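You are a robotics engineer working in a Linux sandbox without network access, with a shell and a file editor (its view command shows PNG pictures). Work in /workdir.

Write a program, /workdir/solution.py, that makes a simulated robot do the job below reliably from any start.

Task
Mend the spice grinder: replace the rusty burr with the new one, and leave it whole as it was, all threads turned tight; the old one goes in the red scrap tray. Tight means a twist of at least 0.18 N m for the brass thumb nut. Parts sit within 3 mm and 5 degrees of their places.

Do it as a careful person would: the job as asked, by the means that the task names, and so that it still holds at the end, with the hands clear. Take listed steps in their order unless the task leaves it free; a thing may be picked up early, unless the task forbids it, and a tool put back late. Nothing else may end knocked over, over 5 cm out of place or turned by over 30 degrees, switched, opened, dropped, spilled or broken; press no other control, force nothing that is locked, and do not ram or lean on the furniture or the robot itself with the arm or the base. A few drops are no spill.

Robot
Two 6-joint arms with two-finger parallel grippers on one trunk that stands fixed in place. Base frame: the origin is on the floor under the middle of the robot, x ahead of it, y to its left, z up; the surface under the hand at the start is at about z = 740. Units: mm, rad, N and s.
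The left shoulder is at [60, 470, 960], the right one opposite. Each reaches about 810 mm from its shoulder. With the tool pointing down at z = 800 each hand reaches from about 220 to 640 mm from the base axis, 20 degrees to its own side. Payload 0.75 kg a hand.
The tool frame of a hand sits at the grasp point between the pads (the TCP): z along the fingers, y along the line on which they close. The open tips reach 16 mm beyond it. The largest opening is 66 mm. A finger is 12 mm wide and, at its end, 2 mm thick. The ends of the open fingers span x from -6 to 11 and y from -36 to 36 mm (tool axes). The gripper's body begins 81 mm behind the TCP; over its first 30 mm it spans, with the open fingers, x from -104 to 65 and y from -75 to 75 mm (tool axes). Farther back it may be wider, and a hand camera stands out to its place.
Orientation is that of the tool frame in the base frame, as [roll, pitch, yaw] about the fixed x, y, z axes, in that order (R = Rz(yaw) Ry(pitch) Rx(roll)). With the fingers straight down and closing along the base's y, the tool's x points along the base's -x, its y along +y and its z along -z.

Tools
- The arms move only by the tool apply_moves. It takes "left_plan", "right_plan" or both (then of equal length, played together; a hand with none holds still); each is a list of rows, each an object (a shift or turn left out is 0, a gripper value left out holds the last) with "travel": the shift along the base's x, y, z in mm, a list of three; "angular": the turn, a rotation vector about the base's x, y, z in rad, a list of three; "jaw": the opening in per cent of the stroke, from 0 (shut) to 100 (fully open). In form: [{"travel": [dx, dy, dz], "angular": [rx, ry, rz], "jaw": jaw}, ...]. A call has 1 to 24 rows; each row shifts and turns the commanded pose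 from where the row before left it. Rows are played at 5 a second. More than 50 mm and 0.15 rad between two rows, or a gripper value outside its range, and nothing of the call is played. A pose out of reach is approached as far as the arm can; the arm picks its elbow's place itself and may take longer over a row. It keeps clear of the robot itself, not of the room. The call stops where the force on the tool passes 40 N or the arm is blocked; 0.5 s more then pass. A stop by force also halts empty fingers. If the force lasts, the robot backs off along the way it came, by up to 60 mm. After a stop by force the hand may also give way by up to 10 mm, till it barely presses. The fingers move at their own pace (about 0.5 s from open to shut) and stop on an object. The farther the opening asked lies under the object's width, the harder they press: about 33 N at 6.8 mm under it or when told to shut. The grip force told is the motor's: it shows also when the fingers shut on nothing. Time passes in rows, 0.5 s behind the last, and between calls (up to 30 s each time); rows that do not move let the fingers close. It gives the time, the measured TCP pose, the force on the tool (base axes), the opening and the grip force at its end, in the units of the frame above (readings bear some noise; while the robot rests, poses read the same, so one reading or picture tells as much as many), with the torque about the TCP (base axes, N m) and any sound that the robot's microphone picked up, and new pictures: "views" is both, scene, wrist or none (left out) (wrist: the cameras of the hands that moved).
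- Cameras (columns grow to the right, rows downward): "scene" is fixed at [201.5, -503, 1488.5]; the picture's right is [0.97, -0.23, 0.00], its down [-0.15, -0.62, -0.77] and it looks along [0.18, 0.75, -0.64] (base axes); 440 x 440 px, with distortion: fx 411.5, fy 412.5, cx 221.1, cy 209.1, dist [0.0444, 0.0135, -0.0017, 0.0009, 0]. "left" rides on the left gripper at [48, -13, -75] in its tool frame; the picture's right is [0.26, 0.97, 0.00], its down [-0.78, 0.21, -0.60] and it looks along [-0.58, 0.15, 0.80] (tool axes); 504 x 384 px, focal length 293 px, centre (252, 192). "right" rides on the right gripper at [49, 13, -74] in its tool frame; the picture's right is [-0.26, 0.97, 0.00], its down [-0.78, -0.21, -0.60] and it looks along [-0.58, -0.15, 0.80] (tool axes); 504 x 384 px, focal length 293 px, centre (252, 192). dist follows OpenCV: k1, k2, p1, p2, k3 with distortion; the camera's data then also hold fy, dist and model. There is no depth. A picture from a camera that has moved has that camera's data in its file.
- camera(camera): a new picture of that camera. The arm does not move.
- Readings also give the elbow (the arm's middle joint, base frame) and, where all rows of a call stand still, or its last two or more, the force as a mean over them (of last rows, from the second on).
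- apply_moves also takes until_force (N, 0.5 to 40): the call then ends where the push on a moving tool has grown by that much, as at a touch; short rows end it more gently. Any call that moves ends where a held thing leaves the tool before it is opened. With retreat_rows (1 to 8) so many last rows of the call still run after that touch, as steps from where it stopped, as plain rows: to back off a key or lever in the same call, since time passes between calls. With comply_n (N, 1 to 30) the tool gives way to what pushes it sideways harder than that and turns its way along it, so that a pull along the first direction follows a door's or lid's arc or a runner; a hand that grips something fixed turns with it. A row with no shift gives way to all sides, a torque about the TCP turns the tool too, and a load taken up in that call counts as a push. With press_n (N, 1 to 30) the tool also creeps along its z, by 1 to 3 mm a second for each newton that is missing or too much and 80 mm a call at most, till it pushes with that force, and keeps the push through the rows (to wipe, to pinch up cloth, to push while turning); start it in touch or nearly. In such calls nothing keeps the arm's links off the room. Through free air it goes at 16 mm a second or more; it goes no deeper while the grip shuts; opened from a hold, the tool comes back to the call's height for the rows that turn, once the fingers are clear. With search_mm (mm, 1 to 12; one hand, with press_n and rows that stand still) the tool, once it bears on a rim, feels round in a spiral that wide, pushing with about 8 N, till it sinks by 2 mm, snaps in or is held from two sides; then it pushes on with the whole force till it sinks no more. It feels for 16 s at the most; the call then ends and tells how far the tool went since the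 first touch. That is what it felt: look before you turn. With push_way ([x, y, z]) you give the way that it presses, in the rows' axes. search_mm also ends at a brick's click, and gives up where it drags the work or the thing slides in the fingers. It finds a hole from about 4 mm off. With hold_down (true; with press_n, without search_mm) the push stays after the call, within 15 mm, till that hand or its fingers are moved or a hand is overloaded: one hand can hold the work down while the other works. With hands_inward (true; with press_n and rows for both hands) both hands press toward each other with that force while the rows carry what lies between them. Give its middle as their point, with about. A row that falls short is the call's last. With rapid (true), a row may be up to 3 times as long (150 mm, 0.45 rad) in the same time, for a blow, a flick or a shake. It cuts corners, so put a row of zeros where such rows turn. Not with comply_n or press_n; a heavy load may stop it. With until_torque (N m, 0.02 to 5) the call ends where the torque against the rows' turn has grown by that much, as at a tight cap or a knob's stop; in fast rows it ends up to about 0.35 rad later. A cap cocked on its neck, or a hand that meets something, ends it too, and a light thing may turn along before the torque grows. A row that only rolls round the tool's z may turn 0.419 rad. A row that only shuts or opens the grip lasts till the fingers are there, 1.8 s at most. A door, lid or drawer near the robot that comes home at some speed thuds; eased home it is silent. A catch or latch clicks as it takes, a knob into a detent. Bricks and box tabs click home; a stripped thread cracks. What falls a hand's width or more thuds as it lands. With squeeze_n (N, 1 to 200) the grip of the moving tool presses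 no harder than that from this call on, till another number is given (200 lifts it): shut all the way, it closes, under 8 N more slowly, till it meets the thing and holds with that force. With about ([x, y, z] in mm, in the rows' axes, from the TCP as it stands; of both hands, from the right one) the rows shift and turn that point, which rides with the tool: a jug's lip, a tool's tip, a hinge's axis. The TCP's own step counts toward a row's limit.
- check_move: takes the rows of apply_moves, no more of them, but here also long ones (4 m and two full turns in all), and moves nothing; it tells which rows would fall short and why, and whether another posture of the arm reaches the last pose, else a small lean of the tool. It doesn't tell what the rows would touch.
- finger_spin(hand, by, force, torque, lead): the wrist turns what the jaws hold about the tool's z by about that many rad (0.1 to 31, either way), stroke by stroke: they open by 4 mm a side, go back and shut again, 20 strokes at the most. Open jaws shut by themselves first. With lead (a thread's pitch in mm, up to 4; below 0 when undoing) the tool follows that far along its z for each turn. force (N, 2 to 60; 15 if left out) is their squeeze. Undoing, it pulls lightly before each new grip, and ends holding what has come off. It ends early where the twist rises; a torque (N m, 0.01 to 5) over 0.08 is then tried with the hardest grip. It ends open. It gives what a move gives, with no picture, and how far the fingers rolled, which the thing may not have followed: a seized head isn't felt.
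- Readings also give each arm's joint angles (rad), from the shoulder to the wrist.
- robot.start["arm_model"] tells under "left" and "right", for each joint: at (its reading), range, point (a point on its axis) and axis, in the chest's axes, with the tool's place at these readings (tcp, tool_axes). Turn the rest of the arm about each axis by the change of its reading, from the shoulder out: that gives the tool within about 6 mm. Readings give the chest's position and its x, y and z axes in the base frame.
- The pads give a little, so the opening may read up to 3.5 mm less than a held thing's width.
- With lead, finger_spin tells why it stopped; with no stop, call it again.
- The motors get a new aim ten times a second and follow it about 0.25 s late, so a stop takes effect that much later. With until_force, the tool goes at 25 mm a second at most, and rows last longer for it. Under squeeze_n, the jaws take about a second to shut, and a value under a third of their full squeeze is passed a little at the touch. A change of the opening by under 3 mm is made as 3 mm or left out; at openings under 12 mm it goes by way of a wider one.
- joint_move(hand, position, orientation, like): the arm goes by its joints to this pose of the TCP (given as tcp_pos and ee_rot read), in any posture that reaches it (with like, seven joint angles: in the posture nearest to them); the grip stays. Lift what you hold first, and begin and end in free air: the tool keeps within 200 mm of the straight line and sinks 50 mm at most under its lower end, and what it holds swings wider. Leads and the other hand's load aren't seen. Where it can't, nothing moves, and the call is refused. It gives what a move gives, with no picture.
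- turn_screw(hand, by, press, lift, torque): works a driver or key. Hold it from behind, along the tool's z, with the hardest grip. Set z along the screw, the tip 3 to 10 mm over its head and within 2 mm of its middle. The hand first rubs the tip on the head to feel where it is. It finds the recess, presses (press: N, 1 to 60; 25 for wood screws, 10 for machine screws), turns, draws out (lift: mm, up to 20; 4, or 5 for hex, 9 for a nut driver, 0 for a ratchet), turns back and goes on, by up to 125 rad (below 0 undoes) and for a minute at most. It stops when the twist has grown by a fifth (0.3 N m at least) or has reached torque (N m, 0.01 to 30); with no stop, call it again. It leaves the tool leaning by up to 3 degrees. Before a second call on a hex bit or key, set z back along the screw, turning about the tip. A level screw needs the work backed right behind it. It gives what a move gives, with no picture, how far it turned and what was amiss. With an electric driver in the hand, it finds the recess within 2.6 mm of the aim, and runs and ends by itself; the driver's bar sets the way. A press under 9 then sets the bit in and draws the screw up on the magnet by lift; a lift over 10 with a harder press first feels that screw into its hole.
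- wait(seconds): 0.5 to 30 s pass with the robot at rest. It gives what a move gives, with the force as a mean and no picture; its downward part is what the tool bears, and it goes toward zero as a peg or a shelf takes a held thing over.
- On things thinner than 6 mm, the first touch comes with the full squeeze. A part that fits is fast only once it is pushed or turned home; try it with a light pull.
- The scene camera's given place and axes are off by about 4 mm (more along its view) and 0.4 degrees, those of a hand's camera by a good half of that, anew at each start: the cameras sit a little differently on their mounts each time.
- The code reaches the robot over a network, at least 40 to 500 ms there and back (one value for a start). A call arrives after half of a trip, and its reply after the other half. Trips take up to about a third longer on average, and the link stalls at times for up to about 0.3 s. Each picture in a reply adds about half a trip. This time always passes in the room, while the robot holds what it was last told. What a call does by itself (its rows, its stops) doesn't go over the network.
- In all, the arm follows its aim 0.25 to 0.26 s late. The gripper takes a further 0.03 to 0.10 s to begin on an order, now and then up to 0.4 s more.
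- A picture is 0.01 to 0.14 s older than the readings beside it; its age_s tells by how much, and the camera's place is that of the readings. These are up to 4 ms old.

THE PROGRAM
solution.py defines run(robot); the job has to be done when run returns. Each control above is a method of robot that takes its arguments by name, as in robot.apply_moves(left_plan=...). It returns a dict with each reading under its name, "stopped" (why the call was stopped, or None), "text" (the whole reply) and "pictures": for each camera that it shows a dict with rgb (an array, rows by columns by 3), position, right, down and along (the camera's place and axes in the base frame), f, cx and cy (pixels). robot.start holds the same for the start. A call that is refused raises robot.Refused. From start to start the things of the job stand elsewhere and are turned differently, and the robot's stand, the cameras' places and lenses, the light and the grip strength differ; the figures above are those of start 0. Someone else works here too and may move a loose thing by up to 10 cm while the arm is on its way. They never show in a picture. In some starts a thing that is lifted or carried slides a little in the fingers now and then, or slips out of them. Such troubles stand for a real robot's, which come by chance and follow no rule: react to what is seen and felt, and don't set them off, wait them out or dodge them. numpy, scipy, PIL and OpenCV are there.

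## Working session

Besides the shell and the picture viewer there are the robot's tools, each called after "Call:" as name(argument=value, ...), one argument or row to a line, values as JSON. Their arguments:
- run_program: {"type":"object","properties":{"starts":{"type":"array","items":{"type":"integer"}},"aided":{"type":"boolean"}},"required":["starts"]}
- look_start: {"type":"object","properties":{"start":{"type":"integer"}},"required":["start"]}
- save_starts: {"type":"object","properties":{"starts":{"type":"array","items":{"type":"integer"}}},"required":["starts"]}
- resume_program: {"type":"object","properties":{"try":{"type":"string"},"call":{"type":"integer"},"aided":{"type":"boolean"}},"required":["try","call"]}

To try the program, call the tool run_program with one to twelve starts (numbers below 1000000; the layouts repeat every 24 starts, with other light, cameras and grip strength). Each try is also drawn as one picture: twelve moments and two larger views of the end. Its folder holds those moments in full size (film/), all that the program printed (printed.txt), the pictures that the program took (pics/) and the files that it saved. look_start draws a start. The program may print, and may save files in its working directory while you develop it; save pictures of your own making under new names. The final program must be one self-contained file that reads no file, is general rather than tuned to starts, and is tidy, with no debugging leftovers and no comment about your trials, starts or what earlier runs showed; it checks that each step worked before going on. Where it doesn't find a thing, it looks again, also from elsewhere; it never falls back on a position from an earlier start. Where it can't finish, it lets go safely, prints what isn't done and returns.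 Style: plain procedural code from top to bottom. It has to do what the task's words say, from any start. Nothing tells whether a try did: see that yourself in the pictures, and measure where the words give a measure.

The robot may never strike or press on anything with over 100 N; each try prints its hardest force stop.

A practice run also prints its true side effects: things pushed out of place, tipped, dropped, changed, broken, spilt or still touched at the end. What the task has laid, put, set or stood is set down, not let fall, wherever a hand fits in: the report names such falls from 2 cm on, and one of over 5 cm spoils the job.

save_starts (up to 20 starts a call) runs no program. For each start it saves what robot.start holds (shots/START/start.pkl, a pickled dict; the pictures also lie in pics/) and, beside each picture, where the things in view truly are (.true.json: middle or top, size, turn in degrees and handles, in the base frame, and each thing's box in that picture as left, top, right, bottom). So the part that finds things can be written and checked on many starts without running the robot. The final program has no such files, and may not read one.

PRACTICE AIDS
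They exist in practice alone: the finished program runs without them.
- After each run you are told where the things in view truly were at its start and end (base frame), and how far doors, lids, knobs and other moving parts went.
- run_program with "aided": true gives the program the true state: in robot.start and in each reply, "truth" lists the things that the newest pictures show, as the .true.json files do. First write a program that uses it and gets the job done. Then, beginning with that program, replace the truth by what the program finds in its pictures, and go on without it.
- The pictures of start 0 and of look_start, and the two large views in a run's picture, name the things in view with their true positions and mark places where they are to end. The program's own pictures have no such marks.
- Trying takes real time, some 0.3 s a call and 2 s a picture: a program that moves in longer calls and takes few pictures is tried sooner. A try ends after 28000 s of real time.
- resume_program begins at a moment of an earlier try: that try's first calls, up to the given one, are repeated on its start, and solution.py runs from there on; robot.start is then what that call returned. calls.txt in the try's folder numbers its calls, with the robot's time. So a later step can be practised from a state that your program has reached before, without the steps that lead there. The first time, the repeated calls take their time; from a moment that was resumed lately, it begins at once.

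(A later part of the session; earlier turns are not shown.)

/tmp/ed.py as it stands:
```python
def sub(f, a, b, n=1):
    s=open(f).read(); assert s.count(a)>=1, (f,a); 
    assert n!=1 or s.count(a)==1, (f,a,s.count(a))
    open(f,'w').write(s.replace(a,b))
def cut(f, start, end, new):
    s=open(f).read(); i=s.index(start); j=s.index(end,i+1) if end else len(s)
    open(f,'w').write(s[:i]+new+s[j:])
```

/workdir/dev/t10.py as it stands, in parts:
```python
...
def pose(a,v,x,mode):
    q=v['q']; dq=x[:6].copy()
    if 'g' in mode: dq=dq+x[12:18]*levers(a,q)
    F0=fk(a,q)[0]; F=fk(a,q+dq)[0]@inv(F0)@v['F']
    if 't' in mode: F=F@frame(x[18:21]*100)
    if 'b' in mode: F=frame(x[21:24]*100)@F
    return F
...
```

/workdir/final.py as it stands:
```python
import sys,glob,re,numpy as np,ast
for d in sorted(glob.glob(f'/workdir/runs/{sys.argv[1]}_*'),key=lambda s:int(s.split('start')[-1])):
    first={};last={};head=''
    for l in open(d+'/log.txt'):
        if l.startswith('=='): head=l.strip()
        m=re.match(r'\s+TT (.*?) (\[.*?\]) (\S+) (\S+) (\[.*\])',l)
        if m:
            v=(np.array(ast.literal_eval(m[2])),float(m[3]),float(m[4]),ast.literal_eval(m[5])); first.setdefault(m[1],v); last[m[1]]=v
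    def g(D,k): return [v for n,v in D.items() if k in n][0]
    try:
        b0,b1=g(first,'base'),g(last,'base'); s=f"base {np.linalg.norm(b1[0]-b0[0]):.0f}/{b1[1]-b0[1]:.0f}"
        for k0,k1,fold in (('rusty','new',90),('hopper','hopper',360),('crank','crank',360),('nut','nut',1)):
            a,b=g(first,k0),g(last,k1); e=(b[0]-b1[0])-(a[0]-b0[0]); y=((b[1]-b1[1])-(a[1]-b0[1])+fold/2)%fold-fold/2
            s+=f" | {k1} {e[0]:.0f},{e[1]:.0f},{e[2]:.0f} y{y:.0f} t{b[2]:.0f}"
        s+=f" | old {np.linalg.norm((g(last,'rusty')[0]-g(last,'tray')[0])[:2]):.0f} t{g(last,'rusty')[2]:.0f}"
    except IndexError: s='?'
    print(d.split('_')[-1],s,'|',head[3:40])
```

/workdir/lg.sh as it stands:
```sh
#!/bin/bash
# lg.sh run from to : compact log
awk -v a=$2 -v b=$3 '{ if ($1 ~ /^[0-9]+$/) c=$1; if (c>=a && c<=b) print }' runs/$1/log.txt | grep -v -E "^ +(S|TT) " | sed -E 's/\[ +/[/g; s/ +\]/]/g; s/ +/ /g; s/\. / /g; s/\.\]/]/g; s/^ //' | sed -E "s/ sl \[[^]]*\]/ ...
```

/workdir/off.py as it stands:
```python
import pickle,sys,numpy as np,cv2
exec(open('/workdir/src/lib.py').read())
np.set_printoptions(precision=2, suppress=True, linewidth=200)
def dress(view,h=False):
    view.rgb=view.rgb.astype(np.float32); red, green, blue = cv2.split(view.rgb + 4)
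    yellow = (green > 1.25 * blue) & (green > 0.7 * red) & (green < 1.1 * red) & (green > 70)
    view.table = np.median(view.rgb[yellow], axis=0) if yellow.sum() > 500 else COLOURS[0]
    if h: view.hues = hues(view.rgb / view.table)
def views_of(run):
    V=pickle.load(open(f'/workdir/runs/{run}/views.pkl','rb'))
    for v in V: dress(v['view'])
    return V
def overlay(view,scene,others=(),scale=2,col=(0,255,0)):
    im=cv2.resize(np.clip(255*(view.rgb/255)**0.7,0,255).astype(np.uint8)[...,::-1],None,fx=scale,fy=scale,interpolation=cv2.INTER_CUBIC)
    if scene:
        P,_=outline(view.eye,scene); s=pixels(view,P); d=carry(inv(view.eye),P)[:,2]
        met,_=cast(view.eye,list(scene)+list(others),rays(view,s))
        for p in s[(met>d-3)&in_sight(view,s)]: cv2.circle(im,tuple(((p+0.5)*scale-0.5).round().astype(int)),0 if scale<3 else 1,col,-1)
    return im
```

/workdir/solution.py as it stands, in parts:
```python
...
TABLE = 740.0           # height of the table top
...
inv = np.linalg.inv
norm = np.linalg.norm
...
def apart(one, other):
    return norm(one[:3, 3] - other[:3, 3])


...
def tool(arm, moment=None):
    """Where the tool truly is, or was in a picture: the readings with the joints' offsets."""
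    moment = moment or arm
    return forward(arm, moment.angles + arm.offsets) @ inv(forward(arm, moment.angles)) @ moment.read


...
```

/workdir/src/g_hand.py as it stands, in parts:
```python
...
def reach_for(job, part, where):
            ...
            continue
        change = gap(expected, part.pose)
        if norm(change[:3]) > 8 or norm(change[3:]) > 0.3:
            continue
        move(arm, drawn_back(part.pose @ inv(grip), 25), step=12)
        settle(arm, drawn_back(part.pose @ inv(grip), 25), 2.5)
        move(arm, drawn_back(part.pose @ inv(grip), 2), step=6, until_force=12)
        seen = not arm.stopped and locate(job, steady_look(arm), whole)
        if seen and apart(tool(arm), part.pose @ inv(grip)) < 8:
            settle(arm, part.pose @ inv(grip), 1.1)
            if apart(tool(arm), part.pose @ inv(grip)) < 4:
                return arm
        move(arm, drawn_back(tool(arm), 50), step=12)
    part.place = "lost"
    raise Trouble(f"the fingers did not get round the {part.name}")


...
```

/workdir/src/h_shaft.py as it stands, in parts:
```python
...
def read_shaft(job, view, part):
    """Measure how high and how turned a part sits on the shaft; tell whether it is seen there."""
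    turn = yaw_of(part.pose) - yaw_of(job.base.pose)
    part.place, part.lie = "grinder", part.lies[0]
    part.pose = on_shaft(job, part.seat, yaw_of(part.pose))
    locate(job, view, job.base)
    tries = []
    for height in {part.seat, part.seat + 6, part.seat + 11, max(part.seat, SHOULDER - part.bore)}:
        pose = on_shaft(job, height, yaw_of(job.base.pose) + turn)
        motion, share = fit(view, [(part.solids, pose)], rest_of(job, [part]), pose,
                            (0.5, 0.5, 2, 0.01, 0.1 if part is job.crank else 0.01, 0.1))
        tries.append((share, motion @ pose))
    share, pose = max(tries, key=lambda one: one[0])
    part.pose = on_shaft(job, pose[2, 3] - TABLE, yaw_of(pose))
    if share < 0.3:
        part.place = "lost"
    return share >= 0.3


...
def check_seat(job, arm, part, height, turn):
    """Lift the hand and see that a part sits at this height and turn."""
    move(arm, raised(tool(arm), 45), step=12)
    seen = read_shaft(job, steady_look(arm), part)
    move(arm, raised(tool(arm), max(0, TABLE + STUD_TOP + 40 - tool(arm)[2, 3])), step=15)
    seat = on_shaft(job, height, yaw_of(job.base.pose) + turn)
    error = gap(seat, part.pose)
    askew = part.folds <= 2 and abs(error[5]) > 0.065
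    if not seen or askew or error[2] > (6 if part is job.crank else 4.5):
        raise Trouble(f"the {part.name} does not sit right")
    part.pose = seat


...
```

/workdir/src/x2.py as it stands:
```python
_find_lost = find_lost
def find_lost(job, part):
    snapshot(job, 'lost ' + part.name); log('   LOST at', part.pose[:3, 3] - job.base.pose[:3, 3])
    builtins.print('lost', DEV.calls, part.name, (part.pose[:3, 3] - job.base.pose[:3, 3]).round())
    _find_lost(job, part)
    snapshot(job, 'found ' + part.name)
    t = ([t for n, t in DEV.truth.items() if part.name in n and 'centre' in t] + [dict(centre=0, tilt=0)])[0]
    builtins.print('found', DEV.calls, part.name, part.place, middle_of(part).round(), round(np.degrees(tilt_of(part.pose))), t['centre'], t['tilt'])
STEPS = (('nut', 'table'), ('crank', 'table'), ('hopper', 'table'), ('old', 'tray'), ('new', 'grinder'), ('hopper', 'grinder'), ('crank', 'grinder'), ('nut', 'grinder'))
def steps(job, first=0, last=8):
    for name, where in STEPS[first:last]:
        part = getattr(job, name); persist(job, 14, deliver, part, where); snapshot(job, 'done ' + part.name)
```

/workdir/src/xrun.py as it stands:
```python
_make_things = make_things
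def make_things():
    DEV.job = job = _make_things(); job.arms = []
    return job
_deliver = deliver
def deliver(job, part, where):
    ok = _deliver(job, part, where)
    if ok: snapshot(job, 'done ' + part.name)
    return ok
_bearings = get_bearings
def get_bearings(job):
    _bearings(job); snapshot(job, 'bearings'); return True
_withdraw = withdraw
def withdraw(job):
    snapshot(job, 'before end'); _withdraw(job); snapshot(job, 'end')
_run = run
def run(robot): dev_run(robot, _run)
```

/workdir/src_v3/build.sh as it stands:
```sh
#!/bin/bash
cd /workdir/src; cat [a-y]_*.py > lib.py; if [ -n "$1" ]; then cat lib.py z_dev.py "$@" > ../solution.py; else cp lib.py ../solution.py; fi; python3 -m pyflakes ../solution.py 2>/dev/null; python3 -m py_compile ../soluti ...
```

```bash
cd /workdir/src; python3 - <<'E'
import sys; sys.path.insert(0,'/tmp')
from ed import *
sub('g_hand.py',"""        if seen and apart(tool(arm), part.pose @ inv(grip)) < 8:
""","""        if seen and norm((inv(tool(arm)) @ part.pose @ inv(grip))[:3, 3] * (0.5, 1, 0.6)) < 8:
""")
sub('h_shaft.py',"""        tries.append((share, motion @ pose))
    share, pose""","""        pose = motion @ pose
        tries.append((share - np.clip(0.01 * (pose[2, 3] - TABLE - part.seat - 1), 0, 0.07), pose))
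    share, pose""")
sub('h_shaft.py',"error[2] > (6 if part is job.crank else 4.5)","error[2] > (8 if part is job.crank else 4.5)")
E
./build.sh x2.py xrun.py; cd ..; grep -l slipped runs/0{1,2}*/log.txt | while read f; do echo "$f: $(grep -A40 'slipped' $f | grep 'PRINT the.*slipped\|LOST' | cut -c1-70 | tr '\n' ' ' | sed 's/PRINT the//g; s/slipped out of the fingers; trying again//g; s/  */ /g')"; done | cut -c1-220; grep -l "practice drop" runs/*/solution.py | wc -l
```

```text
runs/021_start3/log.txt:  thumb nut LOST at [ 20.1 171.3 241.2] thumb nut LOST at [ -5.8 106.3 252.7] 
runs/023_start12/log.txt:  thumb nut LOST at [-39.1 -5.8 235.5] crank LOST at [ 15.1 119.2 220.8] hopper LOST at [ 16.9 196.3 110. ] 
runs/023_start13/log.txt:  thumb nut LOST at [ 22.4 58.8 240.9] crank LOST at [ 56.5 201.3 219.7] 
runs/023_start14/log.txt:  thumb nut LOST at [ 1.5 1.6 217.4] thumb nut LOST at [ 7.9 16.8 194. ] thumb nut LOST at [ 0.1 2. 216.9] thumb nut LOST at [ 11.6 12.9 194.4] thumb nut LOST at [ 1.3 111.5 238.5] crank LOST at 
runs/023_start15/log.txt:  thumb nut LOST at [ 14.2 57.1 239.5] crank LOST at [ 56.1 272.2 131. ] hopper LOST at [ 16.1 297.8 223.9] rusty burr LOST at [-127.8 -228.1 80.5] new burr LOST at [-100.8 -133.9 230.9] 
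runs/023_start16/log.txt:  thumb nut LOST at [-19.3 80.8 235.9] crank LOST at [-25. 207.1 218.2] hopper LOST at [-44.6 224.2 137.8] rusty burr LOST at [-184.3 -201.7 78.8] 
runs/023_start17/log.txt:  thumb nut LOST at [ 0.7 -2.2 220.4] thumb nut LOST at [ 2.4 16.9 192.9] crank LOST at [ 55. 86.7 222.9] hopper LOST at [-63.1 177.4 223.7] rusty burr LOST at [ -76. -212.4 222.2] 
runs/023_start18/log.txt:  thumb nut LOST at [ -0.6 121.3 241.4] crank LOST at [ 37.4 314.8 222. ] hopper LOST at [ 47. 439.4 135.4] rusty burr LOST at [ -89.4 -115.6 224.6] 
runs/023_start19/log.txt:  thumb nut LOST at [-59.4 -32.9 234.4] crank LOST at [-56.7 264.2 73.3] hopper LOST at [-106.5 159. 138.9] rusty burr LOST at [-128.1 -226.8 220.9] 
runs/023_start20/log.txt:  thumb nut LOST at [ 13.6 88.7 235.4] crank LOST at [ 61.3 269.4 167.3] hopper LOST at [ 83.1 361.6 109.5] rusty burr LOST at [-77.6 -97.7 221.6] 
runs/023_start21/log.txt:  thumb nut LOST at [ 1.6 60. 239.7] crank LOST at [ 2.8 122. 219.7] hopper LOST at [ 7.3 203.8 105.8] rusty burr LOST at [ -99.6 -215.7 82. ] new burr LOST at [ 3.1 -85.3 231. ] 
runs/023_start22/log.txt:  thumb nut LOST at [ 2.4 35.6 235.4] crank LOST at [ 35.6 263.8 217.1] hopper LOST at [ 28.6 274.6 222.8] rusty burr LOST at [ -79.5 -134.1 224. ] 
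runs/023_start23/log.txt:  thumb nut LOST at [ -3.6 41.3 241. ] crank LOST at [-30.8 257.9 198.7] hopper LOST at [ 59.5 322.1 80.3] rusty burr LOST at [-148.8 -251.8 171.8] 
runs/025_start24/log.txt:  thumb nut LOST at [ 36.5 116.6 189.9] 
runs/025_start25/log.txt:  new burr LOST at [-100.9 -184.8 29.4] 
runs/025_start26/log.txt:  new burr LOST at [-182.7 -67.8 23.4] thumb nut LOST at [ -6.4 39.9 238.7] 
runs/025_start30/log.txt:  new burr LOST at [ -91.6 -302.7 23.2] 
runs/026_start48/log.txt:  hopper LOST at [ 81.7 388.1 74. ] thumb nut LOST at [ 40.4 131.3 172.7] 
36
```

Call:
run_program(
  starts=[40,41,45,49,50,51,52,53,54,55,56,57],
  aided=true,
)

```text
start 40: the program ran to its end; ended at 685 s after 406 calls; force stops 0; side effects: none; picture: runs/027_start40/film.png
truly, at the start (base frame, mm): spice grinder base middle [511.0, 160.0, 838.0], turned -108.0 degrees; new burr middle [506.0, 14.0, 758.0], turned 44.0 degrees; copper hopper middle [511.0, 160.0, 876.0], turned -108.0 degrees; grinder crank middle [498.0, 118.0, 933.0], turned -108.0 degrees; brass thumb nut middle [511.0, 160.0, 934.0], turned -108.0 degrees; rusty burr middle [511.0, 160.0, 858.0], turned -108.0 degrees; scrap top [403.0, -195.0, 744.0], turned -15.0 degrees; red scrap tray middle [403.0, -195.0, 755.0], turned -15.0 degrees
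truly, at the end (base frame, mm): spice grinder base middle [511.0, 160.0, 838.0], turned -108.0 degrees; copper hopper middle [452.0, 587.0, 784.0], turned -81.0 degrees; grinder crank middle [521.0, 425.0, 761.0], turned -6.0 degrees; rusty burr middle [403.0, -195.0, 762.0], turned -166.0 degrees; scrap top [403.0, -195.0, 744.0], turned -15.0 degrees
lost 309 hopper [-39. 319.  70.]
Giving up: the hopper was not found.
Not done: bringing the hopper to the grinder.
Not done: bringing the crank to the grinder.
Not done: bringing the thumb nut to the grinder.

start 41: the program ran to its end; ended at 866 s after 510 calls; force stops 0; side effects: none; picture: runs/027_start41/film.png
truly, at the start (base frame, mm): spice grinder base middle [484.0, 281.0, 838.0], turned -18.0 degrees; new burr middle [420.0, -74.0, 758.0], turned 92.0 degrees; copper hopper middle [484.0, 281.0, 876.0], turned -18.0 degrees; grinder crank middle [526.0, 267.0, 933.0], turned -18.0 degrees; brass thumb nut middle [484.0, 281.0, 934.0], turned -18.0 degrees; rusty burr middle [484.0, 281.0, 858.0], turned -18.0 degrees; scrap top [411.0, 69.0, 744.0], turned -103.0 degrees
truly, at the end (base frame, mm): spice grinder base middle [479.0, 279.0, 838.0], turned -23.0 degrees; new burr middle [478.0, 279.0, 858.0], turned -112.0 degrees; copper hopper middle [478.0, 278.0, 876.0], turned -24.0 degrees; grinder crank middle [519.0, 262.0, 933.0], turned -23.0 degrees; brass thumb nut middle [479.0, 279.0, 934.0], turned -72.0 degrees; rusty burr middle [410.0, 68.0, 762.0], turned -44.0 degrees; scrap top [411.0, 69.0, 744.0], turned -103.0 degrees
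the fingers did not get round the new burr; trying again
lost 261 new burr [-189. -208.   -0.]
found 275 new burr table [282. 160. 758.] 0 [282.0, 163.0, 758.0] 0

start 45: the program ran to its end; ended at 792 s after 492 calls; force stops 0; side effects: none; picture: runs/027_start45/film.png
truly, at the start (base frame, mm): spice grinder base middle [474.0, 194.0, 838.0], turned -155.0 degrees; new burr middle [489.0, 39.0, 758.0], turned -77.0 degrees; copper hopper middle [474.0, 194.0, 876.0], turned -155.0 degrees; grinder crank middle [434.0, 176.0, 933.0], turned -155.0 degrees; brass thumb nut middle [474.0, 194.0, 934.0], turned -155.0 degrees; rusty burr middle [474.0, 194.0, 858.0], turned -155.0 degrees; scrap top [544.0, -92.0, 744.0], turned 25.0 degrees; red scrap tray middle [544.0, -92.0, 755.0], turned 25.0 degrees
truly, at the end (base frame, mm): spice grinder base middle [474.0, 195.0, 838.0], turned -155.0 degrees; new burr middle [474.0, 195.0, 858.0], turned -154.0 degrees; copper hopper middle [474.0, 195.0, 876.0], turned -155.0 degrees; grinder crank middle [435.0, 177.0, 933.0], turned -156.0 degrees; brass thumb nut middle [474.0, 195.0, 934.0], turned -130.0 degrees; rusty burr middle [544.0, -89.0, 762.0], turned 174.0 degrees; scrap top [544.0, -92.0, 744.0], turned 25.0 degrees

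start 49: the program ran to its end; ended at 1167 s after 668 calls; force stops 0; side effects: none; picture: runs/027_start49/film.png
truly, at the start (base frame, mm): spice grinder base middle [425.0, 40.0, 838.0], turned -70.0 degrees; new burr middle [347.0, -268.0, 758.0], turned -156.0 degrees; copper hopper middle [425.0, 40.0, 876.0], turned -70.0 degrees; grinder crank middle [440.0, -1.0, 933.0], turned -70.0 degrees; brass thumb nut middle [425.0, 40.0, 934.0], turned -70.0 degrees; rusty burr middle [425.0, 40.0, 858.0], turned -70.0 degrees; scrap top [527.0, -164.0, 744.0], turned 147.0 degrees; red scrap tray middle [527.0, -164.0, 755.0], turned 147.0 degrees
truly, at the end (base frame, mm): spice grinder base middle [425.0, 40.0, 838.0], turned -70.0 degrees; new burr middle [425.0, 40.0, 858.0], turned 111.0 degrees; copper hopper middle [426.0, 40.0, 876.0], turned -70.0 degrees; grinder crank middle [440.0, -1.0, 933.0], turned -71.0 degrees; brass thumb nut middle [425.0, 40.0, 934.0], turned -112.0 degrees; rusty burr middle [523.0, -166.0, 762.0], turned -93.0 degrees; scrap top [527.0, -164.0, 744.0], turned 147.0 degrees
lost 150 thumb nut [-38. 167.  56.]
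found 163 thumb nut table [336. 209. 750.] 180 [338.0, 208.0, 750.0] 174
lost 180 crank [ 34. 276.  42.]
found 193 crank table [456. 285. 761.] 0 [458.0, 285.0, 761.0] 0
the fingers did not get round the thumb nut; trying again
lost 404 thumb nut [-85. 170.  21.]
found 418 thumb nut table [335. 210. 750.] 180 [338.0, 208.0, 750.0] 174
lost 455 thumb nut [-22. 272.  14.]
found 469 thumb nut table [397. 304. 753.] 90 [398.0, 305.0, 753.0] 90
lost 507 thumb nut [-22. 275.  46.]
found 520 thumb nut table [392. 368. 750.] 0 [394.0, 369.0, 750.0] 0

start 50: the program ran to its end; ended at 714 s after 397 calls; force stops 0; side effects: none; picture: runs/027_start50/film.png
truly, at the start (base frame, mm): spice grinder base middle [481.0, 159.0, 838.0], turned -58.0 degrees; new burr middle [299.0, 89.0, 758.0], turned 134.0 degrees; copper hopper middle [481.0, 159.0, 876.0], turned -58.0 degrees; grinder crank middle [504.0, 122.0, 933.0], turned -58.0 degrees; brass thumb nut middle [481.0, 159.0, 934.0], turned -58.0 degrees; rusty burr middle [481.0, 159.0, 858.0], turned -58.0 degrees; scrap top [470.0, -170.0, 744.0], turned -90.0 degrees; red scrap tray middle [470.0, -170.0, 755.0], turned -90.0 degrees
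truly, at the end (base frame, mm): spice grinder base middle [481.0, 159.0, 838.0], turned -58.0 degrees; new burr middle [481.0, 159.0, 858.0], turned 120.0 degrees; copper hopper middle [334.0, 788.0, 776.0], turned -41.0 degrees; grinder crank middle [524.0, 542.0, 761.0], turned 9.0 degrees; brass thumb nut middle [467.0, 340.0, 750.0], turned 71.0 degrees; rusty burr middle [468.0, -170.0, 762.0], turned -119.0 degrees; scrap top [470.0, -170.0, 744.0], turned -90.0 degrees
lost 315 hopper [-151.  628.   30.]
Giving up: the hopper was not found.
Not done: bringing the hopper to the grinder.
Not done: bringing the crank to the grinder.
Not done: bringing the thumb nut to the grinder.

start 51: the program ran to its end; ended at 610 s after 278 calls; force stops 0; side effects: none; picture: runs/027_start51/film.png
truly, at the start (base frame, mm): spice grinder base middle [445.0, 246.0, 838.0], turned -122.0 degrees; new burr middle [630.0, 54.0, 758.0], turned -82.0 degrees; copper hopper middle [445.0, 246.0, 876.0], turned -122.0 degrees; grinder crank middle [422.0, 209.0, 933.0], turned -122.0 degrees; brass thumb nut middle [445.0, 246.0, 934.0], turned -122.0 degrees; rusty burr middle [445.0, 246.0, 858.0], turned -122.0 degrees; scrap top [570.0, -70.0, 744.0], turned -90.0 degrees; red scrap tray middle [570.0, -70.0, 755.0], turned -90.0 degrees
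truly, at the end (base frame, mm): spice grinder base middle [445.0, 246.0, 838.0], turned -122.0 degrees; new burr middle [630.0, 54.0, 758.0], turned -82.0 degrees; copper hopper middle [576.0, 511.0, 776.0], turned -85.0 degrees; grinder crank middle [413.0, 588.0, 761.0], turned -162.0 degrees; brass thumb nut middle [466.0, 421.0, 750.0], turned -29.0 degrees; rusty burr middle [572.0, -67.0, 762.0], turned 119.0 degrees
lost 146 thumb nut [  1.   2. 217.]
found 150 thumb nut grinder [448. 244. 942.] 0 [445.0, 246.0, 940.0] 0
Giving up: the new burr is out of reach.
Not done: bringing the new burr to the grinder.
Not done: bringing the hopper to the grinder.
Not done: bringing the crank to the grinder.
Not done: bringing the thumb nut to the grinder.

start 52: the program ran to its end; ended at 1006 s after 608 calls; force stops 0; side effects: none; picture: runs/027_start52/film.png
truly, at the start (base frame, mm): spice grinder base middle [427.0, 94.0, 838.0], turned -102.0 degrees; new burr middle [275.0, -334.0, 758.0], turned -3.0 degrees; copper hopper middle [427.0, 94.0, 876.0], turned -102.0 degrees; grinder crank middle [418.0, 52.0, 933.0], turned -102.0 degrees; brass thumb nut middle [427.0, 94.0, 934.0], turned -102.0 degrees; rusty burr middle [427.0, 94.0, 858.0], turned -102.0 degrees; scrap top [424.0, -100.0, 744.0], turned 23.0 degrees; red scrap tray middle [424.0, -100.0, 755.0], turned 23.0 degrees
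truly, at the end (base frame, mm): spice grinder base middle [427.0, 95.0, 838.0], turned -102.0 degrees; new burr middle [427.0, 95.0, 858.0], turned 79.0 degrees; copper hopper middle [427.0, 95.0, 876.0], turned -102.0 degrees; grinder crank middle [418.0, 52.0, 933.0], turned -103.0 degrees; brass thumb nut middle [427.0, 95.0, 934.0], turned -96.0 degrees; rusty burr middle [426.0, -101.0, 762.0], turned -67.0 degrees; scrap top [424.0, -100.0, 744.0], turned 23.0 degrees
lost 318 hopper [ 48. 250.  30.]
found 331 hopper table [478. 340. 776.] 0 [481.0, 343.0, 776.0] 0
the fingers did not get round the crank; trying again
lost 375 crank [ 53. 354.  -0.]
found 388 crank table [540. 379. 761.] 0 [544.0, 383.0, 761.0] 0
lost 408 crank [ 54. 225.  89.]
found 421 crank table [510. 325. 761.] 0 [513.0, 328.0, 761.0] 0
lost 438 crank [ 49. 261.  24.]
found 451 crank table [503. 327. 761.] 0 [507.0, 330.0, 761.0] 0

start 53: the program ran to its end; ended at 1046 s after 511 calls; force stops 0; side effects: none; picture: runs/027_start53/film.png
truly, at the start (base frame, mm): spice grinder base middle [490.0, 255.0, 838.0], turned -93.0 degrees; new burr middle [509.0, 63.0, 758.0], turned 52.0 degrees; copper hopper middle [490.0, 255.0, 876.0], turned -93.0 degrees; grinder crank middle [488.0, 211.0, 933.0], turned -93.0 degrees; brass thumb nut middle [490.0, 255.0, 934.0], turned -93.0 degrees; rusty burr middle [490.0, 255.0, 858.0], turned -93.0 degrees; scrap top [520.0, -120.0, 744.0], turned -90.0 degrees; red scrap tray middle [520.0, -120.0, 755.0], turned -90.0 degrees; leaflet middle [712.0, 375.0, 873.0], turned -90.0 degrees
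truly, at the end (base frame, mm): spice grinder base middle [488.0, 253.0, 838.0], turned -95.0 degrees; new burr middle [488.0, 254.0, 858.0], turned 85.0 degrees; copper hopper middle [488.0, 253.0, 876.0], turned -94.0 degrees; grinder crank middle [484.0, 210.0, 933.0], turned -96.0 degrees; brass thumb nut middle [488.0, 253.0, 934.0], turned -139.0 degrees; rusty burr middle [518.0, -116.0, 762.0], turned -151.0 degrees; scrap top [520.0, -120.0, 744.0], turned -90.0 degrees

start 54: the program ran to its end; ended at 1044 s after 598 calls; force stops 0; side effects: none; picture: runs/027_start54/film.png
truly, at the start (base frame, mm): spice grinder base middle [535.0, 216.0, 838.0], turned -47.0 degrees; new burr middle [448.0, -89.0, 758.0], turned 92.0 degrees; copper hopper middle [535.0, 216.0, 876.0], turned -47.0 degrees; grinder crank middle [565.0, 184.0, 933.0], turned -47.0 degrees; brass thumb nut middle [535.0, 216.0, 934.0], turned -47.0 degrees; rusty burr middle [535.0, 216.0, 858.0], turned -47.0 degrees; scrap top [670.0, -170.0, 744.0], turned -90.0 degrees
truly, at the end (base frame, mm): spice grinder base middle [535.0, 216.0, 838.0], turned -47.0 degrees; new burr middle [535.0, 216.0, 858.0], turned 134.0 degrees; copper hopper middle [535.0, 216.0, 876.0], turned -47.0 degrees; grinder crank middle [564.0, 184.0, 933.0], turned -48.0 degrees; brass thumb nut middle [535.0, 216.0, 934.0], turned 13.0 degrees
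lost 379 hopper [-59. 289.  26.]
found 392 hopper table [470. 505. 776.] 0 [472.0, 503.0, 776.0] 0

start 55: the program ran to its end; ended at 853 s after 524 calls; force stops 0; side effects: none; picture: runs/027_start55/film.png
truly, at the start (base frame, mm): spice grinder base middle [417.0, 158.0, 838.0], turned -62.0 degrees; new burr middle [307.0, 6.0, 758.0], turned 9.0 degrees; copper hopper middle [417.0, 158.0, 876.0], turned -62.0 degrees; grinder crank middle [438.0, 119.0, 933.0], turned -62.0 degrees; brass thumb nut middle [417.0, 158.0, 934.0], turned -62.0 degrees; rusty burr middle [417.0, 158.0, 858.0], turned -62.0 degrees; scrap top [384.0, -110.0, 744.0], turned -153.0 degrees; red scrap tray middle [384.0, -110.0, 755.0], turned -153.0 degrees
truly, at the end (base frame, mm): spice grinder base middle [417.0, 158.0, 838.0], turned -62.0 degrees; new burr middle [417.0, 158.0, 858.0], turned 27.0 degrees; copper hopper middle [417.0, 159.0, 876.0], turned -62.0 degrees; grinder crank middle [437.0, 119.0, 933.0], turned -63.0 degrees; brass thumb nut middle [417.0, 158.0, 934.0], turned -65.0 degrees
the fingers did not get round the crank; trying again
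lost 347 crank [ 51. 355.  -0.]
found 360 crank table [491. 433. 761.] 0 [479.0, 442.0, 761.0] 0

start 56: the program ran to its end; ended at 741 s after 450 calls; force stops 0; side effects: none; picture: runs/027_start56/film.png
truly, at the start (base frame, mm): spice grinder base middle [426.0, 174.0, 838.0], turned -73.0 degrees; new burr middle [586.0, 182.0, 758.0], turned -133.0 degrees; copper hopper middle [426.0, 174.0, 876.0], turned -73.0 degrees; grinder crank middle [439.0, 133.0, 933.0], turned -73.0 degrees; brass thumb nut middle [426.0, 174.0, 934.0], turned -73.0 degrees; rusty burr middle [426.0, 174.0, 858.0], turned -73.0 degrees; scrap top [420.0, -12.0, 744.0], turned 175.0 degrees; red scrap tray middle [420.0, -12.0, 755.0], turned 175.0 degrees
truly, at the end (base frame, mm): spice grinder base middle [426.0, 174.0, 838.0], turned -73.0 degrees; new burr middle [426.0, 174.0, 858.0], turned -73.0 degrees; copper hopper middle [425.0, 174.0, 876.0], turned -72.0 degrees; grinder crank middle [439.0, 133.0, 933.0], turned -74.0 degrees; brass thumb nut middle [426.0, 174.0, 934.0], turned -102.0 degrees; rusty burr middle [418.0, -11.0, 762.0], turned -96.0 degrees; scrap top [420.0, -12.0, 744.0], turned 175.0 degrees

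start 57: the program ran to its end; ended at 844 s after 466 calls; force stops 0; side effects: none; picture: runs/027_start57/film.png
truly, at the start (base frame, mm): spice grinder base middle [531.0, 301.0, 838.0], turned -85.0 degrees; new burr middle [474.0, 177.0, 758.0], turned 21.0 degrees; copper hopper middle [531.0, 301.0, 876.0], turned -85.0 degrees; grinder crank middle [535.0, 257.0, 933.0], turned -85.0 degrees; brass thumb nut middle [531.0, 301.0, 934.0], turned -85.0 degrees; rusty burr middle [531.0, 301.0, 858.0], turned -85.0 degrees; scrap top [439.0, -28.0, 744.0], turned -156.0 degrees
truly, at the end (base frame, mm): spice grinder base middle [531.0, 300.0, 838.0], turned -85.0 degrees; new burr middle [530.0, 301.0, 858.0], turned 95.0 degrees; copper hopper middle [530.0, 300.0, 876.0], turned -86.0 degrees; grinder crank middle [534.0, 257.0, 933.0], turned -87.0 degrees; brass thumb nut middle [531.0, 300.0, 934.0], turned -72.0 degrees; rusty burr middle [437.0, -29.0, 762.0], turned -126.0 degrees; scrap top [439.0, -28.0, 744.0], turned -156.0 degrees
```

```bash
cd /workdir; python3 final.py 027 | cut -c1-170; ./lg.sh 027_start40 296 330 170 | grep -v "stops so far" | grep -v "   S \|nudge\|steady" | head -70
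```

```text
start40 base 0/0 | new 0,0,0 y1 t0 | hopper -59,427,-92 y27 t70 | crank 23,307,-172 y102 t0 | nut -170,-1,-184 y0 t0 | old 0 t0 | end: call 406 t 684.8 real 715 cpu 60
start41 base 5/-5 | new -1,0,0 y1 t0 | hopper -1,-1,0 y-1 t0 | crank -2,-3,0 y0 t0 | nut 0,0,0 y0 t0 | old 1 t0 | end: call 510 t 865.5 real 922 cpu 66
start45 base 1/0 | new 0,0,0 y1 t0 | hopper 0,0,0 y0 t0 | crank 1,0,0 y-1 t0 | nut 0,0,0 y0 t0 | old 3 t0 | end: call 492 t 791.5 real 878 cpu 69
start49 base 0/0 | new 0,0,0 y1 t0 | hopper 1,0,0 y0 t0 | crank 0,0,0 y-1 t0 | nut 0,0,0 y0 t0 | old 4 t0 | end: call 668 t 1167.1 real 1215 cpu 
start50 base 0/0 | new 0,0,0 y-2 t0 | hopper -147,629,-100 y17 t0 | crank 20,420,-172 y67 t0 | nut -14,181,-184 y0 t0 | old 2 t0 | end: call 397 t 713.2 real 739 cpu 59
start51 base 0/0 | new 185,-192,-100 y40 t0 | hopper 131,265,-100 y37 t0 | crank -9,379,-172 y-40 t0 | nut 21,175,-184 y0 t0 | old 4 t0 | end: call 278 t 610.2 real 662 c
start52 base 1/0 | new 0,0,0 y1 t0 | hopper 0,0,0 y0 t0 | crank 0,-1,0 y-1 t0 | nut 0,0,0 y0 t0 | old 2 t0 | end: call 608 t 1005.8 real 1046 cpu 
start53 base 3/-2 | new 0,1,0 y0 t0 | hopper 0,0,0 y1 t0 | crank -2,1,0 y-1 t0 | nut 0,0,0 y0 t0 | old 4 t0 | end: call 511 t 1045.5 real 1033 cpu 
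start54 base 0/0 | new 0,0,0 y1 t0 | hopper 0,0,0 y0 t0 | crank -1,0,0 y-1 t0 | nut 0,0,0 y0 t0 | old 5 t0 | end: call 598 t 1043.7 real 1063 cpu 
start55 base 0/0 | new 0,0,0 y-1 t0 | hopper 0,1,0 y0 t0 | crank -1,0,0 y-1 t0 | nut 0,0,0 y0 t0 | old 3 t0 | end: call 524 t 853.4 real 942 cpu 77
start56 base 0/0 | new 0,0,0 y0 t0 | hopper -1,0,0 y1 t0 | crank 0,0,0 y-1 t0 | nut 0,0,0 y0 t0 | old 2 t0 | end: call 450 t 741.2 real 846 cpu 65
start57 base 1/0 | new -1,1,0 y0 t0 | hopper -1,0,0 y-1 t0 | crank -1,1,0 y-2 t0 | nut 0,0,0 y0 t0 | old 2 t0 | end: call 466 t 843.6 real 913 cpu 59
296 529.2 l reach_for/take [460.7 594.5 834.4] q5 -0.03 w 45.8 F [-1.9 0.3 0.2] M [1 2 2] 
298 532.2 l reach_for/take [462.1 597.4 816.1] q5 -0.03 w 45.8 F [0.5 -0.1 1.7] M [-2 2 -2] 
fit 300 ['hopper'] share 0.60 moved [-0 0.3 -0.5] [0 -0.2 0.1]
305 539.2 l set_jaw/close_on [462.4 596.6 812.1] q5 -0.03 w 20.1 F [-0.1 1.2 0.7] M [7 5 -1] 
306 540.4 l take/deliver [457.7 595.4 833] q5 -0.03 w 20.1 F [-0.4 0.4 -3.9] M [3 -3 -2] 
STOP 307 stopped in row 5 (left hand): the held thing left the tool; the commanded pose is now the measured one
PRINT the hopper slipped out of the fingers; trying again
308 543.3 l set_jaw/back_off [472.5 483.3 883.1] q5 0.09 w 40.1 F [-0.8 -0.5 -0.1] M [1 -2 0] 
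309 545.5 l back_off/persist [467.6 483.9 988.4] q5 0.09 w 40.1 F [0.7 0.6 -2.4] M [-1 -2 -1] 
== lost hopper: call 309 t 545.5 real 622 cpu 53
LOST at [-38.9 319.3 70.4]
310 547.4 l travel/look_at [423.3 480.6 1022.8] q5 -0.02 w 40.1 F [3.2 0.7 0.7] M [0 3 2] 
313 552.2 l travel/look_at [459.5 529.7 1021.5] q5 -1.53 w 40.1 F [-2.1 -0.4 -1.4] M [0 3 6] 
317 560.7 l travel/look_at [465.5 434.3 1021.5] q5 1.45 w 40.1 F [-0.9 -0.2 0.6] M [0 2 -5] 
320 566.5 l travel/look_at [422.9 584.4 931.6] q5 -0.01 w 40.1 F [0.7 0.3 0.6] M [1 1 5] 
fit 322 ['hopper'] share 0.08 moved [-1.3 0.2 -0.1] [-0.1 -0.1 0.3]
324 575.1 l travel/survey [229.6 69.1 1085] q5 -0.01 w 40.1 F [-0.5 2.4 -0.6] M [-4 -2 -2] 
327 577.8 l travel/survey [368.9 157.4 1089.2] q5 -0.04 w 40.1 F [-2.9 2 -1.2] M [-4 3 -1] 
330 580.4 l travel/survey [455.3 280.1 1088.1] q5 -0.04 w 40.1 F [-2.7 1.3 -1] M [0 -3 -3] 
```

View /workdir/runs/027_start40/film.png

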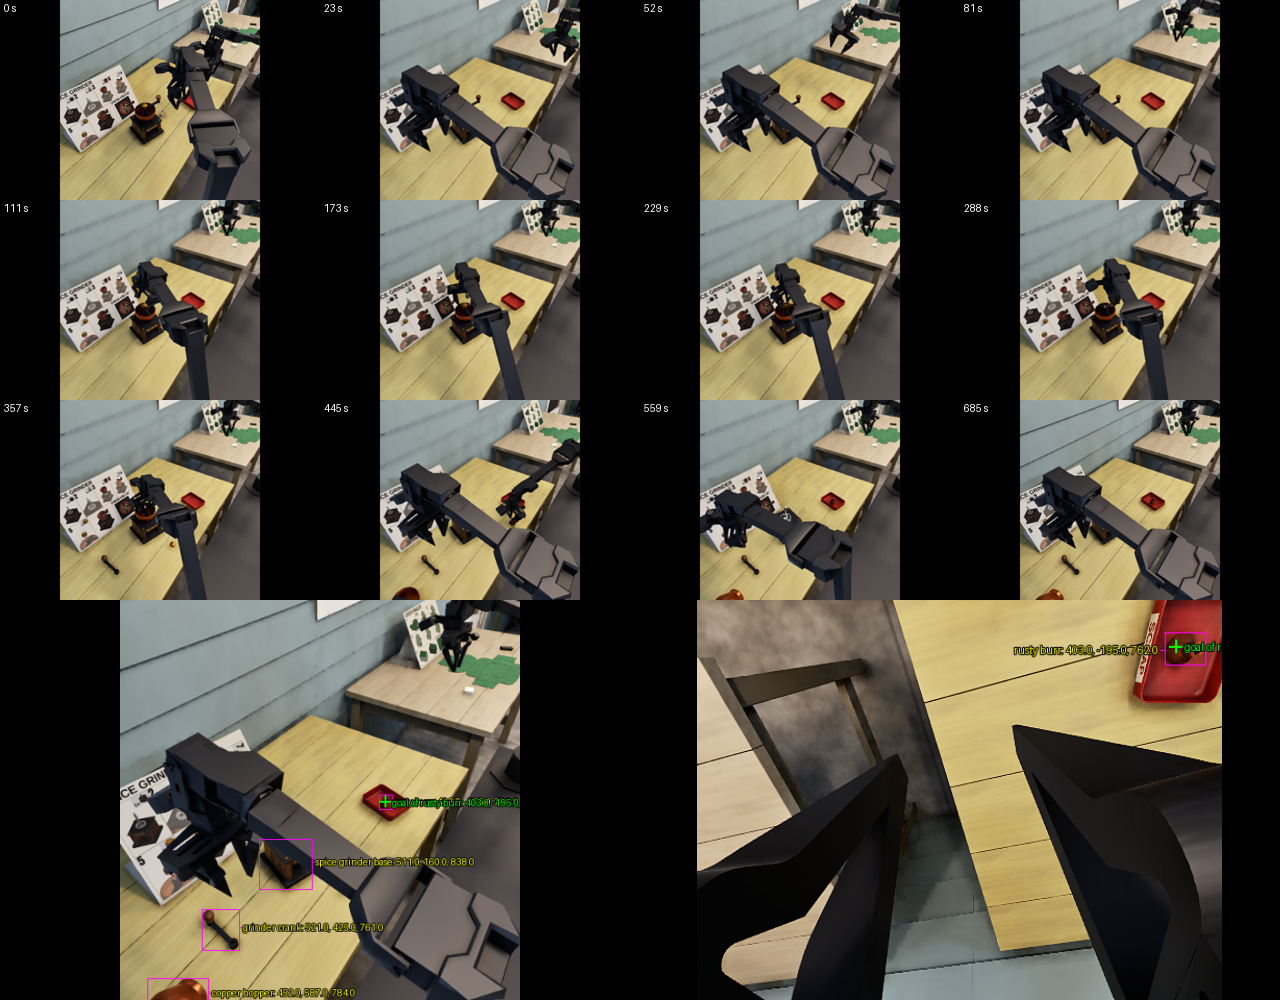

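```bash
cd /workdir; grep -n "S hopper\|TT copper" runs/027_start50/log.txt | cut -c1-120; ./lg.sh 027_start50 292 316 150 | grep -v "stops so far" | grep -v "   S \|nudge\|steady"; cat /tmp/m1.py; ls runs/027_start51/*.pkl
```

```text
67:      S hopper grinder [475.9 160.2 840. ] yaw -57.7 tilt 0.0
75:       TT copper hopper [481.0, 159.0, 876.0] -58.0 0 [840.0, 912.0]
171:      S hopper grinder [475.8 160.5 839.6] yaw -57.0 tilt 0.3
179:       TT copper hopper [481.0, 159.0, 876.0] -58.0 0 [840.0, 912.0]
210:      S hopper grinder [475.4 160.3 840.9] yaw -57.9 tilt 0.1
218:       TT copper hopper [481.0, 159.0, 876.0] -58.0 0 [840.0, 912.0]
249:      S hopper table [323.  790.9 740. ] yaw -39.8 tilt 0.0
257:       TT copper hopper [334.0, 791.0, 776.0] -41.0 0 [740.0, 812.0]
320:      S hopper table [323.  790.9 740. ] yaw -39.8 tilt 0.0
328:       TT copper hopper [334.0, 791.0, 776.0] -41.0 0 [740.0, 812.0]
390:      S hopper table [323.  790.9 740. ] yaw -39.8 tilt 0.0
398:       TT copper hopper [334.0, 791.0, 776.0] -41.0 0 [740.0, 812.0]
428:      S hopper lost [323.6 788.6 770.1] yaw -40.1 tilt 0.3
436:       TT copper hopper [334.0, 788.0, 776.0] -41.0 0 [740.0, 812.0]
505:      S hopper lost [323.6 788.6 740. ] yaw -40.1 tilt 0.0
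513:       TT copper hopper [334.0, 788.0, 776.0] -41.0 0 [740.0, 812.0]
523:      S hopper lost [323.6 788.6 740. ] yaw -40.1 tilt 0.0
531:       TT copper hopper [334.0, 788.0, 776.0] -41.0 0 [740.0, 812.0]
292 554.8 l set_jaw/let_go [477.2 159.3 875.5] q5 -0.03 w 37.8 F [0 -0.6 0.1] M [-1 4 1] 
293 556.4 l check_seat/mount [476.7 159.2 914.2] q5 -0.03 w 37.8 F [-0.5 -0.1 -1.9] M [-2 -2 0] 
fit 295 ['grinder'] share 0.63 moved [-0.1 0.3 -0.2] [-0.1 0.2 0]
fit 295 ['new burr'] share 0.41 moved [-0 0.5 -4.1] [0.4 -0.1 0.8]
fit 295 ['new burr'] share 0.40 moved [0 0.3 0.9] [0.4 0.2 -1.5]
fit 295 ['new burr'] share 0.26 moved [0.4 -0.3 -0.3] [-0.1 0.1 12.6]
fit 295 ['new burr'] share 0.42 moved [-0.1 0.6 -8.5] [0.2 -0.2 -2.6]
296 559.8 l check_seat/mount [478.1 158.2 976.2] q5 -0.03 w 37.8 F [-0.1 0.1 -0.9] M [-4 -5 -6] 
== done new burr: call 296 t 559.8 real 642 cpu 55
297 561.1 l set_jaw/reach_for [477.8 158.6 976.8] q5 -0.03 w 45.8 F [0.7 0.4 -0.4] M [-1 -1 1] 
299 569.3 l travel/reach_for [321 790.1 876.4] q5 0.06 w 45.8 F [-0.1 0.4 0.3] M [0 6 1] 
300 570.3 l reset_aim/reach_for [320 789 873.4] q5 0.06 w 45.8 F [-0.3 -0.7 0.5] M [2 1 -4] 
fit 302 ['hopper'] share 0.50 moved [0.5 0.8 1] [0.2 0 -0.6]
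fit 302 ['hopper'] share 0.50 moved [-0.2 -0.8 1] [0.2 0 -0]
303 573.2 l reach_for/take [324.2 793 837.1] q5 0.04 w 45.8 F [-1.5 -4.5 3.7] M [61 -32 6] 
304 574.9 l reach_for/take [324.6 791.1 812.6] q5 0.04 w 45.8 F [0.9 -0.7 1.3] M [-4 -1 3] 
fit 306 ['hopper'] share 0.60 moved [-0.2 -0.4 1.5] [0.5 0.1 0.2]
312 583.8 l set_jaw/close_on [327.1 793.8 816.1] q5 0.05 w 20.2 F [1.2 0.1 -0.2] M [0 -2 -3] 
STOP 313 stopped in row 3 (left hand): the held thing left the tool; the commanded pose is now the measured one
PRINT the hopper slipped out of the fingers; trying again
314 586.5 l set_jaw/back_off [326.4 791.5 844.7] q5 0.05 w 40.0 F [-0.8 -0.8 0.1] M [4 0 1] 
315 588.8 l back_off/persist [324.6 788.5 951.7] q5 0.05 w 40.0 F [-0.3 0.2 -1.5] M [2 -1 5] 
== lost hopper: call 315 t 588.8 real 661 cpu 56
LOST at [-151.5 628.2 30.3]
316 591.0 l travel/look_at [293.7 751.5 1022.3] q5 0.06 w 40.0 F [1.6 2.4 0.2] M [-2 -3 -4] 
exec(open('/workdir/off.py').read())
run=sys.argv[1]; job=pickle.load(open(f'/workdir/runs/{run}/state_{sys.argv[2]}.pkl','rb'))
im=np.dstack([job.bare*120,(job.room>0)*120+(job.room>39)*100,job.bare*0]).astype(np.uint8)[::-1,::-1]
im=cv2.resize(im,None,fx=3,fy=3,interpolation=cv2.INTER_NEAREST)
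for x in range(100,860,100): y=int((860-x)/5*3); cv2.line(im,(0,y),(20,y),(255,255,255)); cv2.putText(im,str(x),(22,y),0,0.4,(255,255,255))
V=views_of(run); ims=[cv2.resize(overlay(v['view'],[],scale=1),(320,244)) for v in V[:6]]
cv2.imwrite('/tmp/ov.png',np.vstack([im,np.hstack(ims[:3]),np.hstack(ims[3:])]))
runs/027_start51/state_146.pkl
runs/027_start51/state_150.pkl
runs/027_start51/state_176.pkl
runs/027_start51/state_196.pkl
runs/027_start51/state_213.pkl
runs/027_start51/state_257.pkl
runs/027_start51/state_276.pkl
runs/027_start51/state_278.pkl
runs/027_start51/state_73.pkl
runs/027_start51/views.pkl
```

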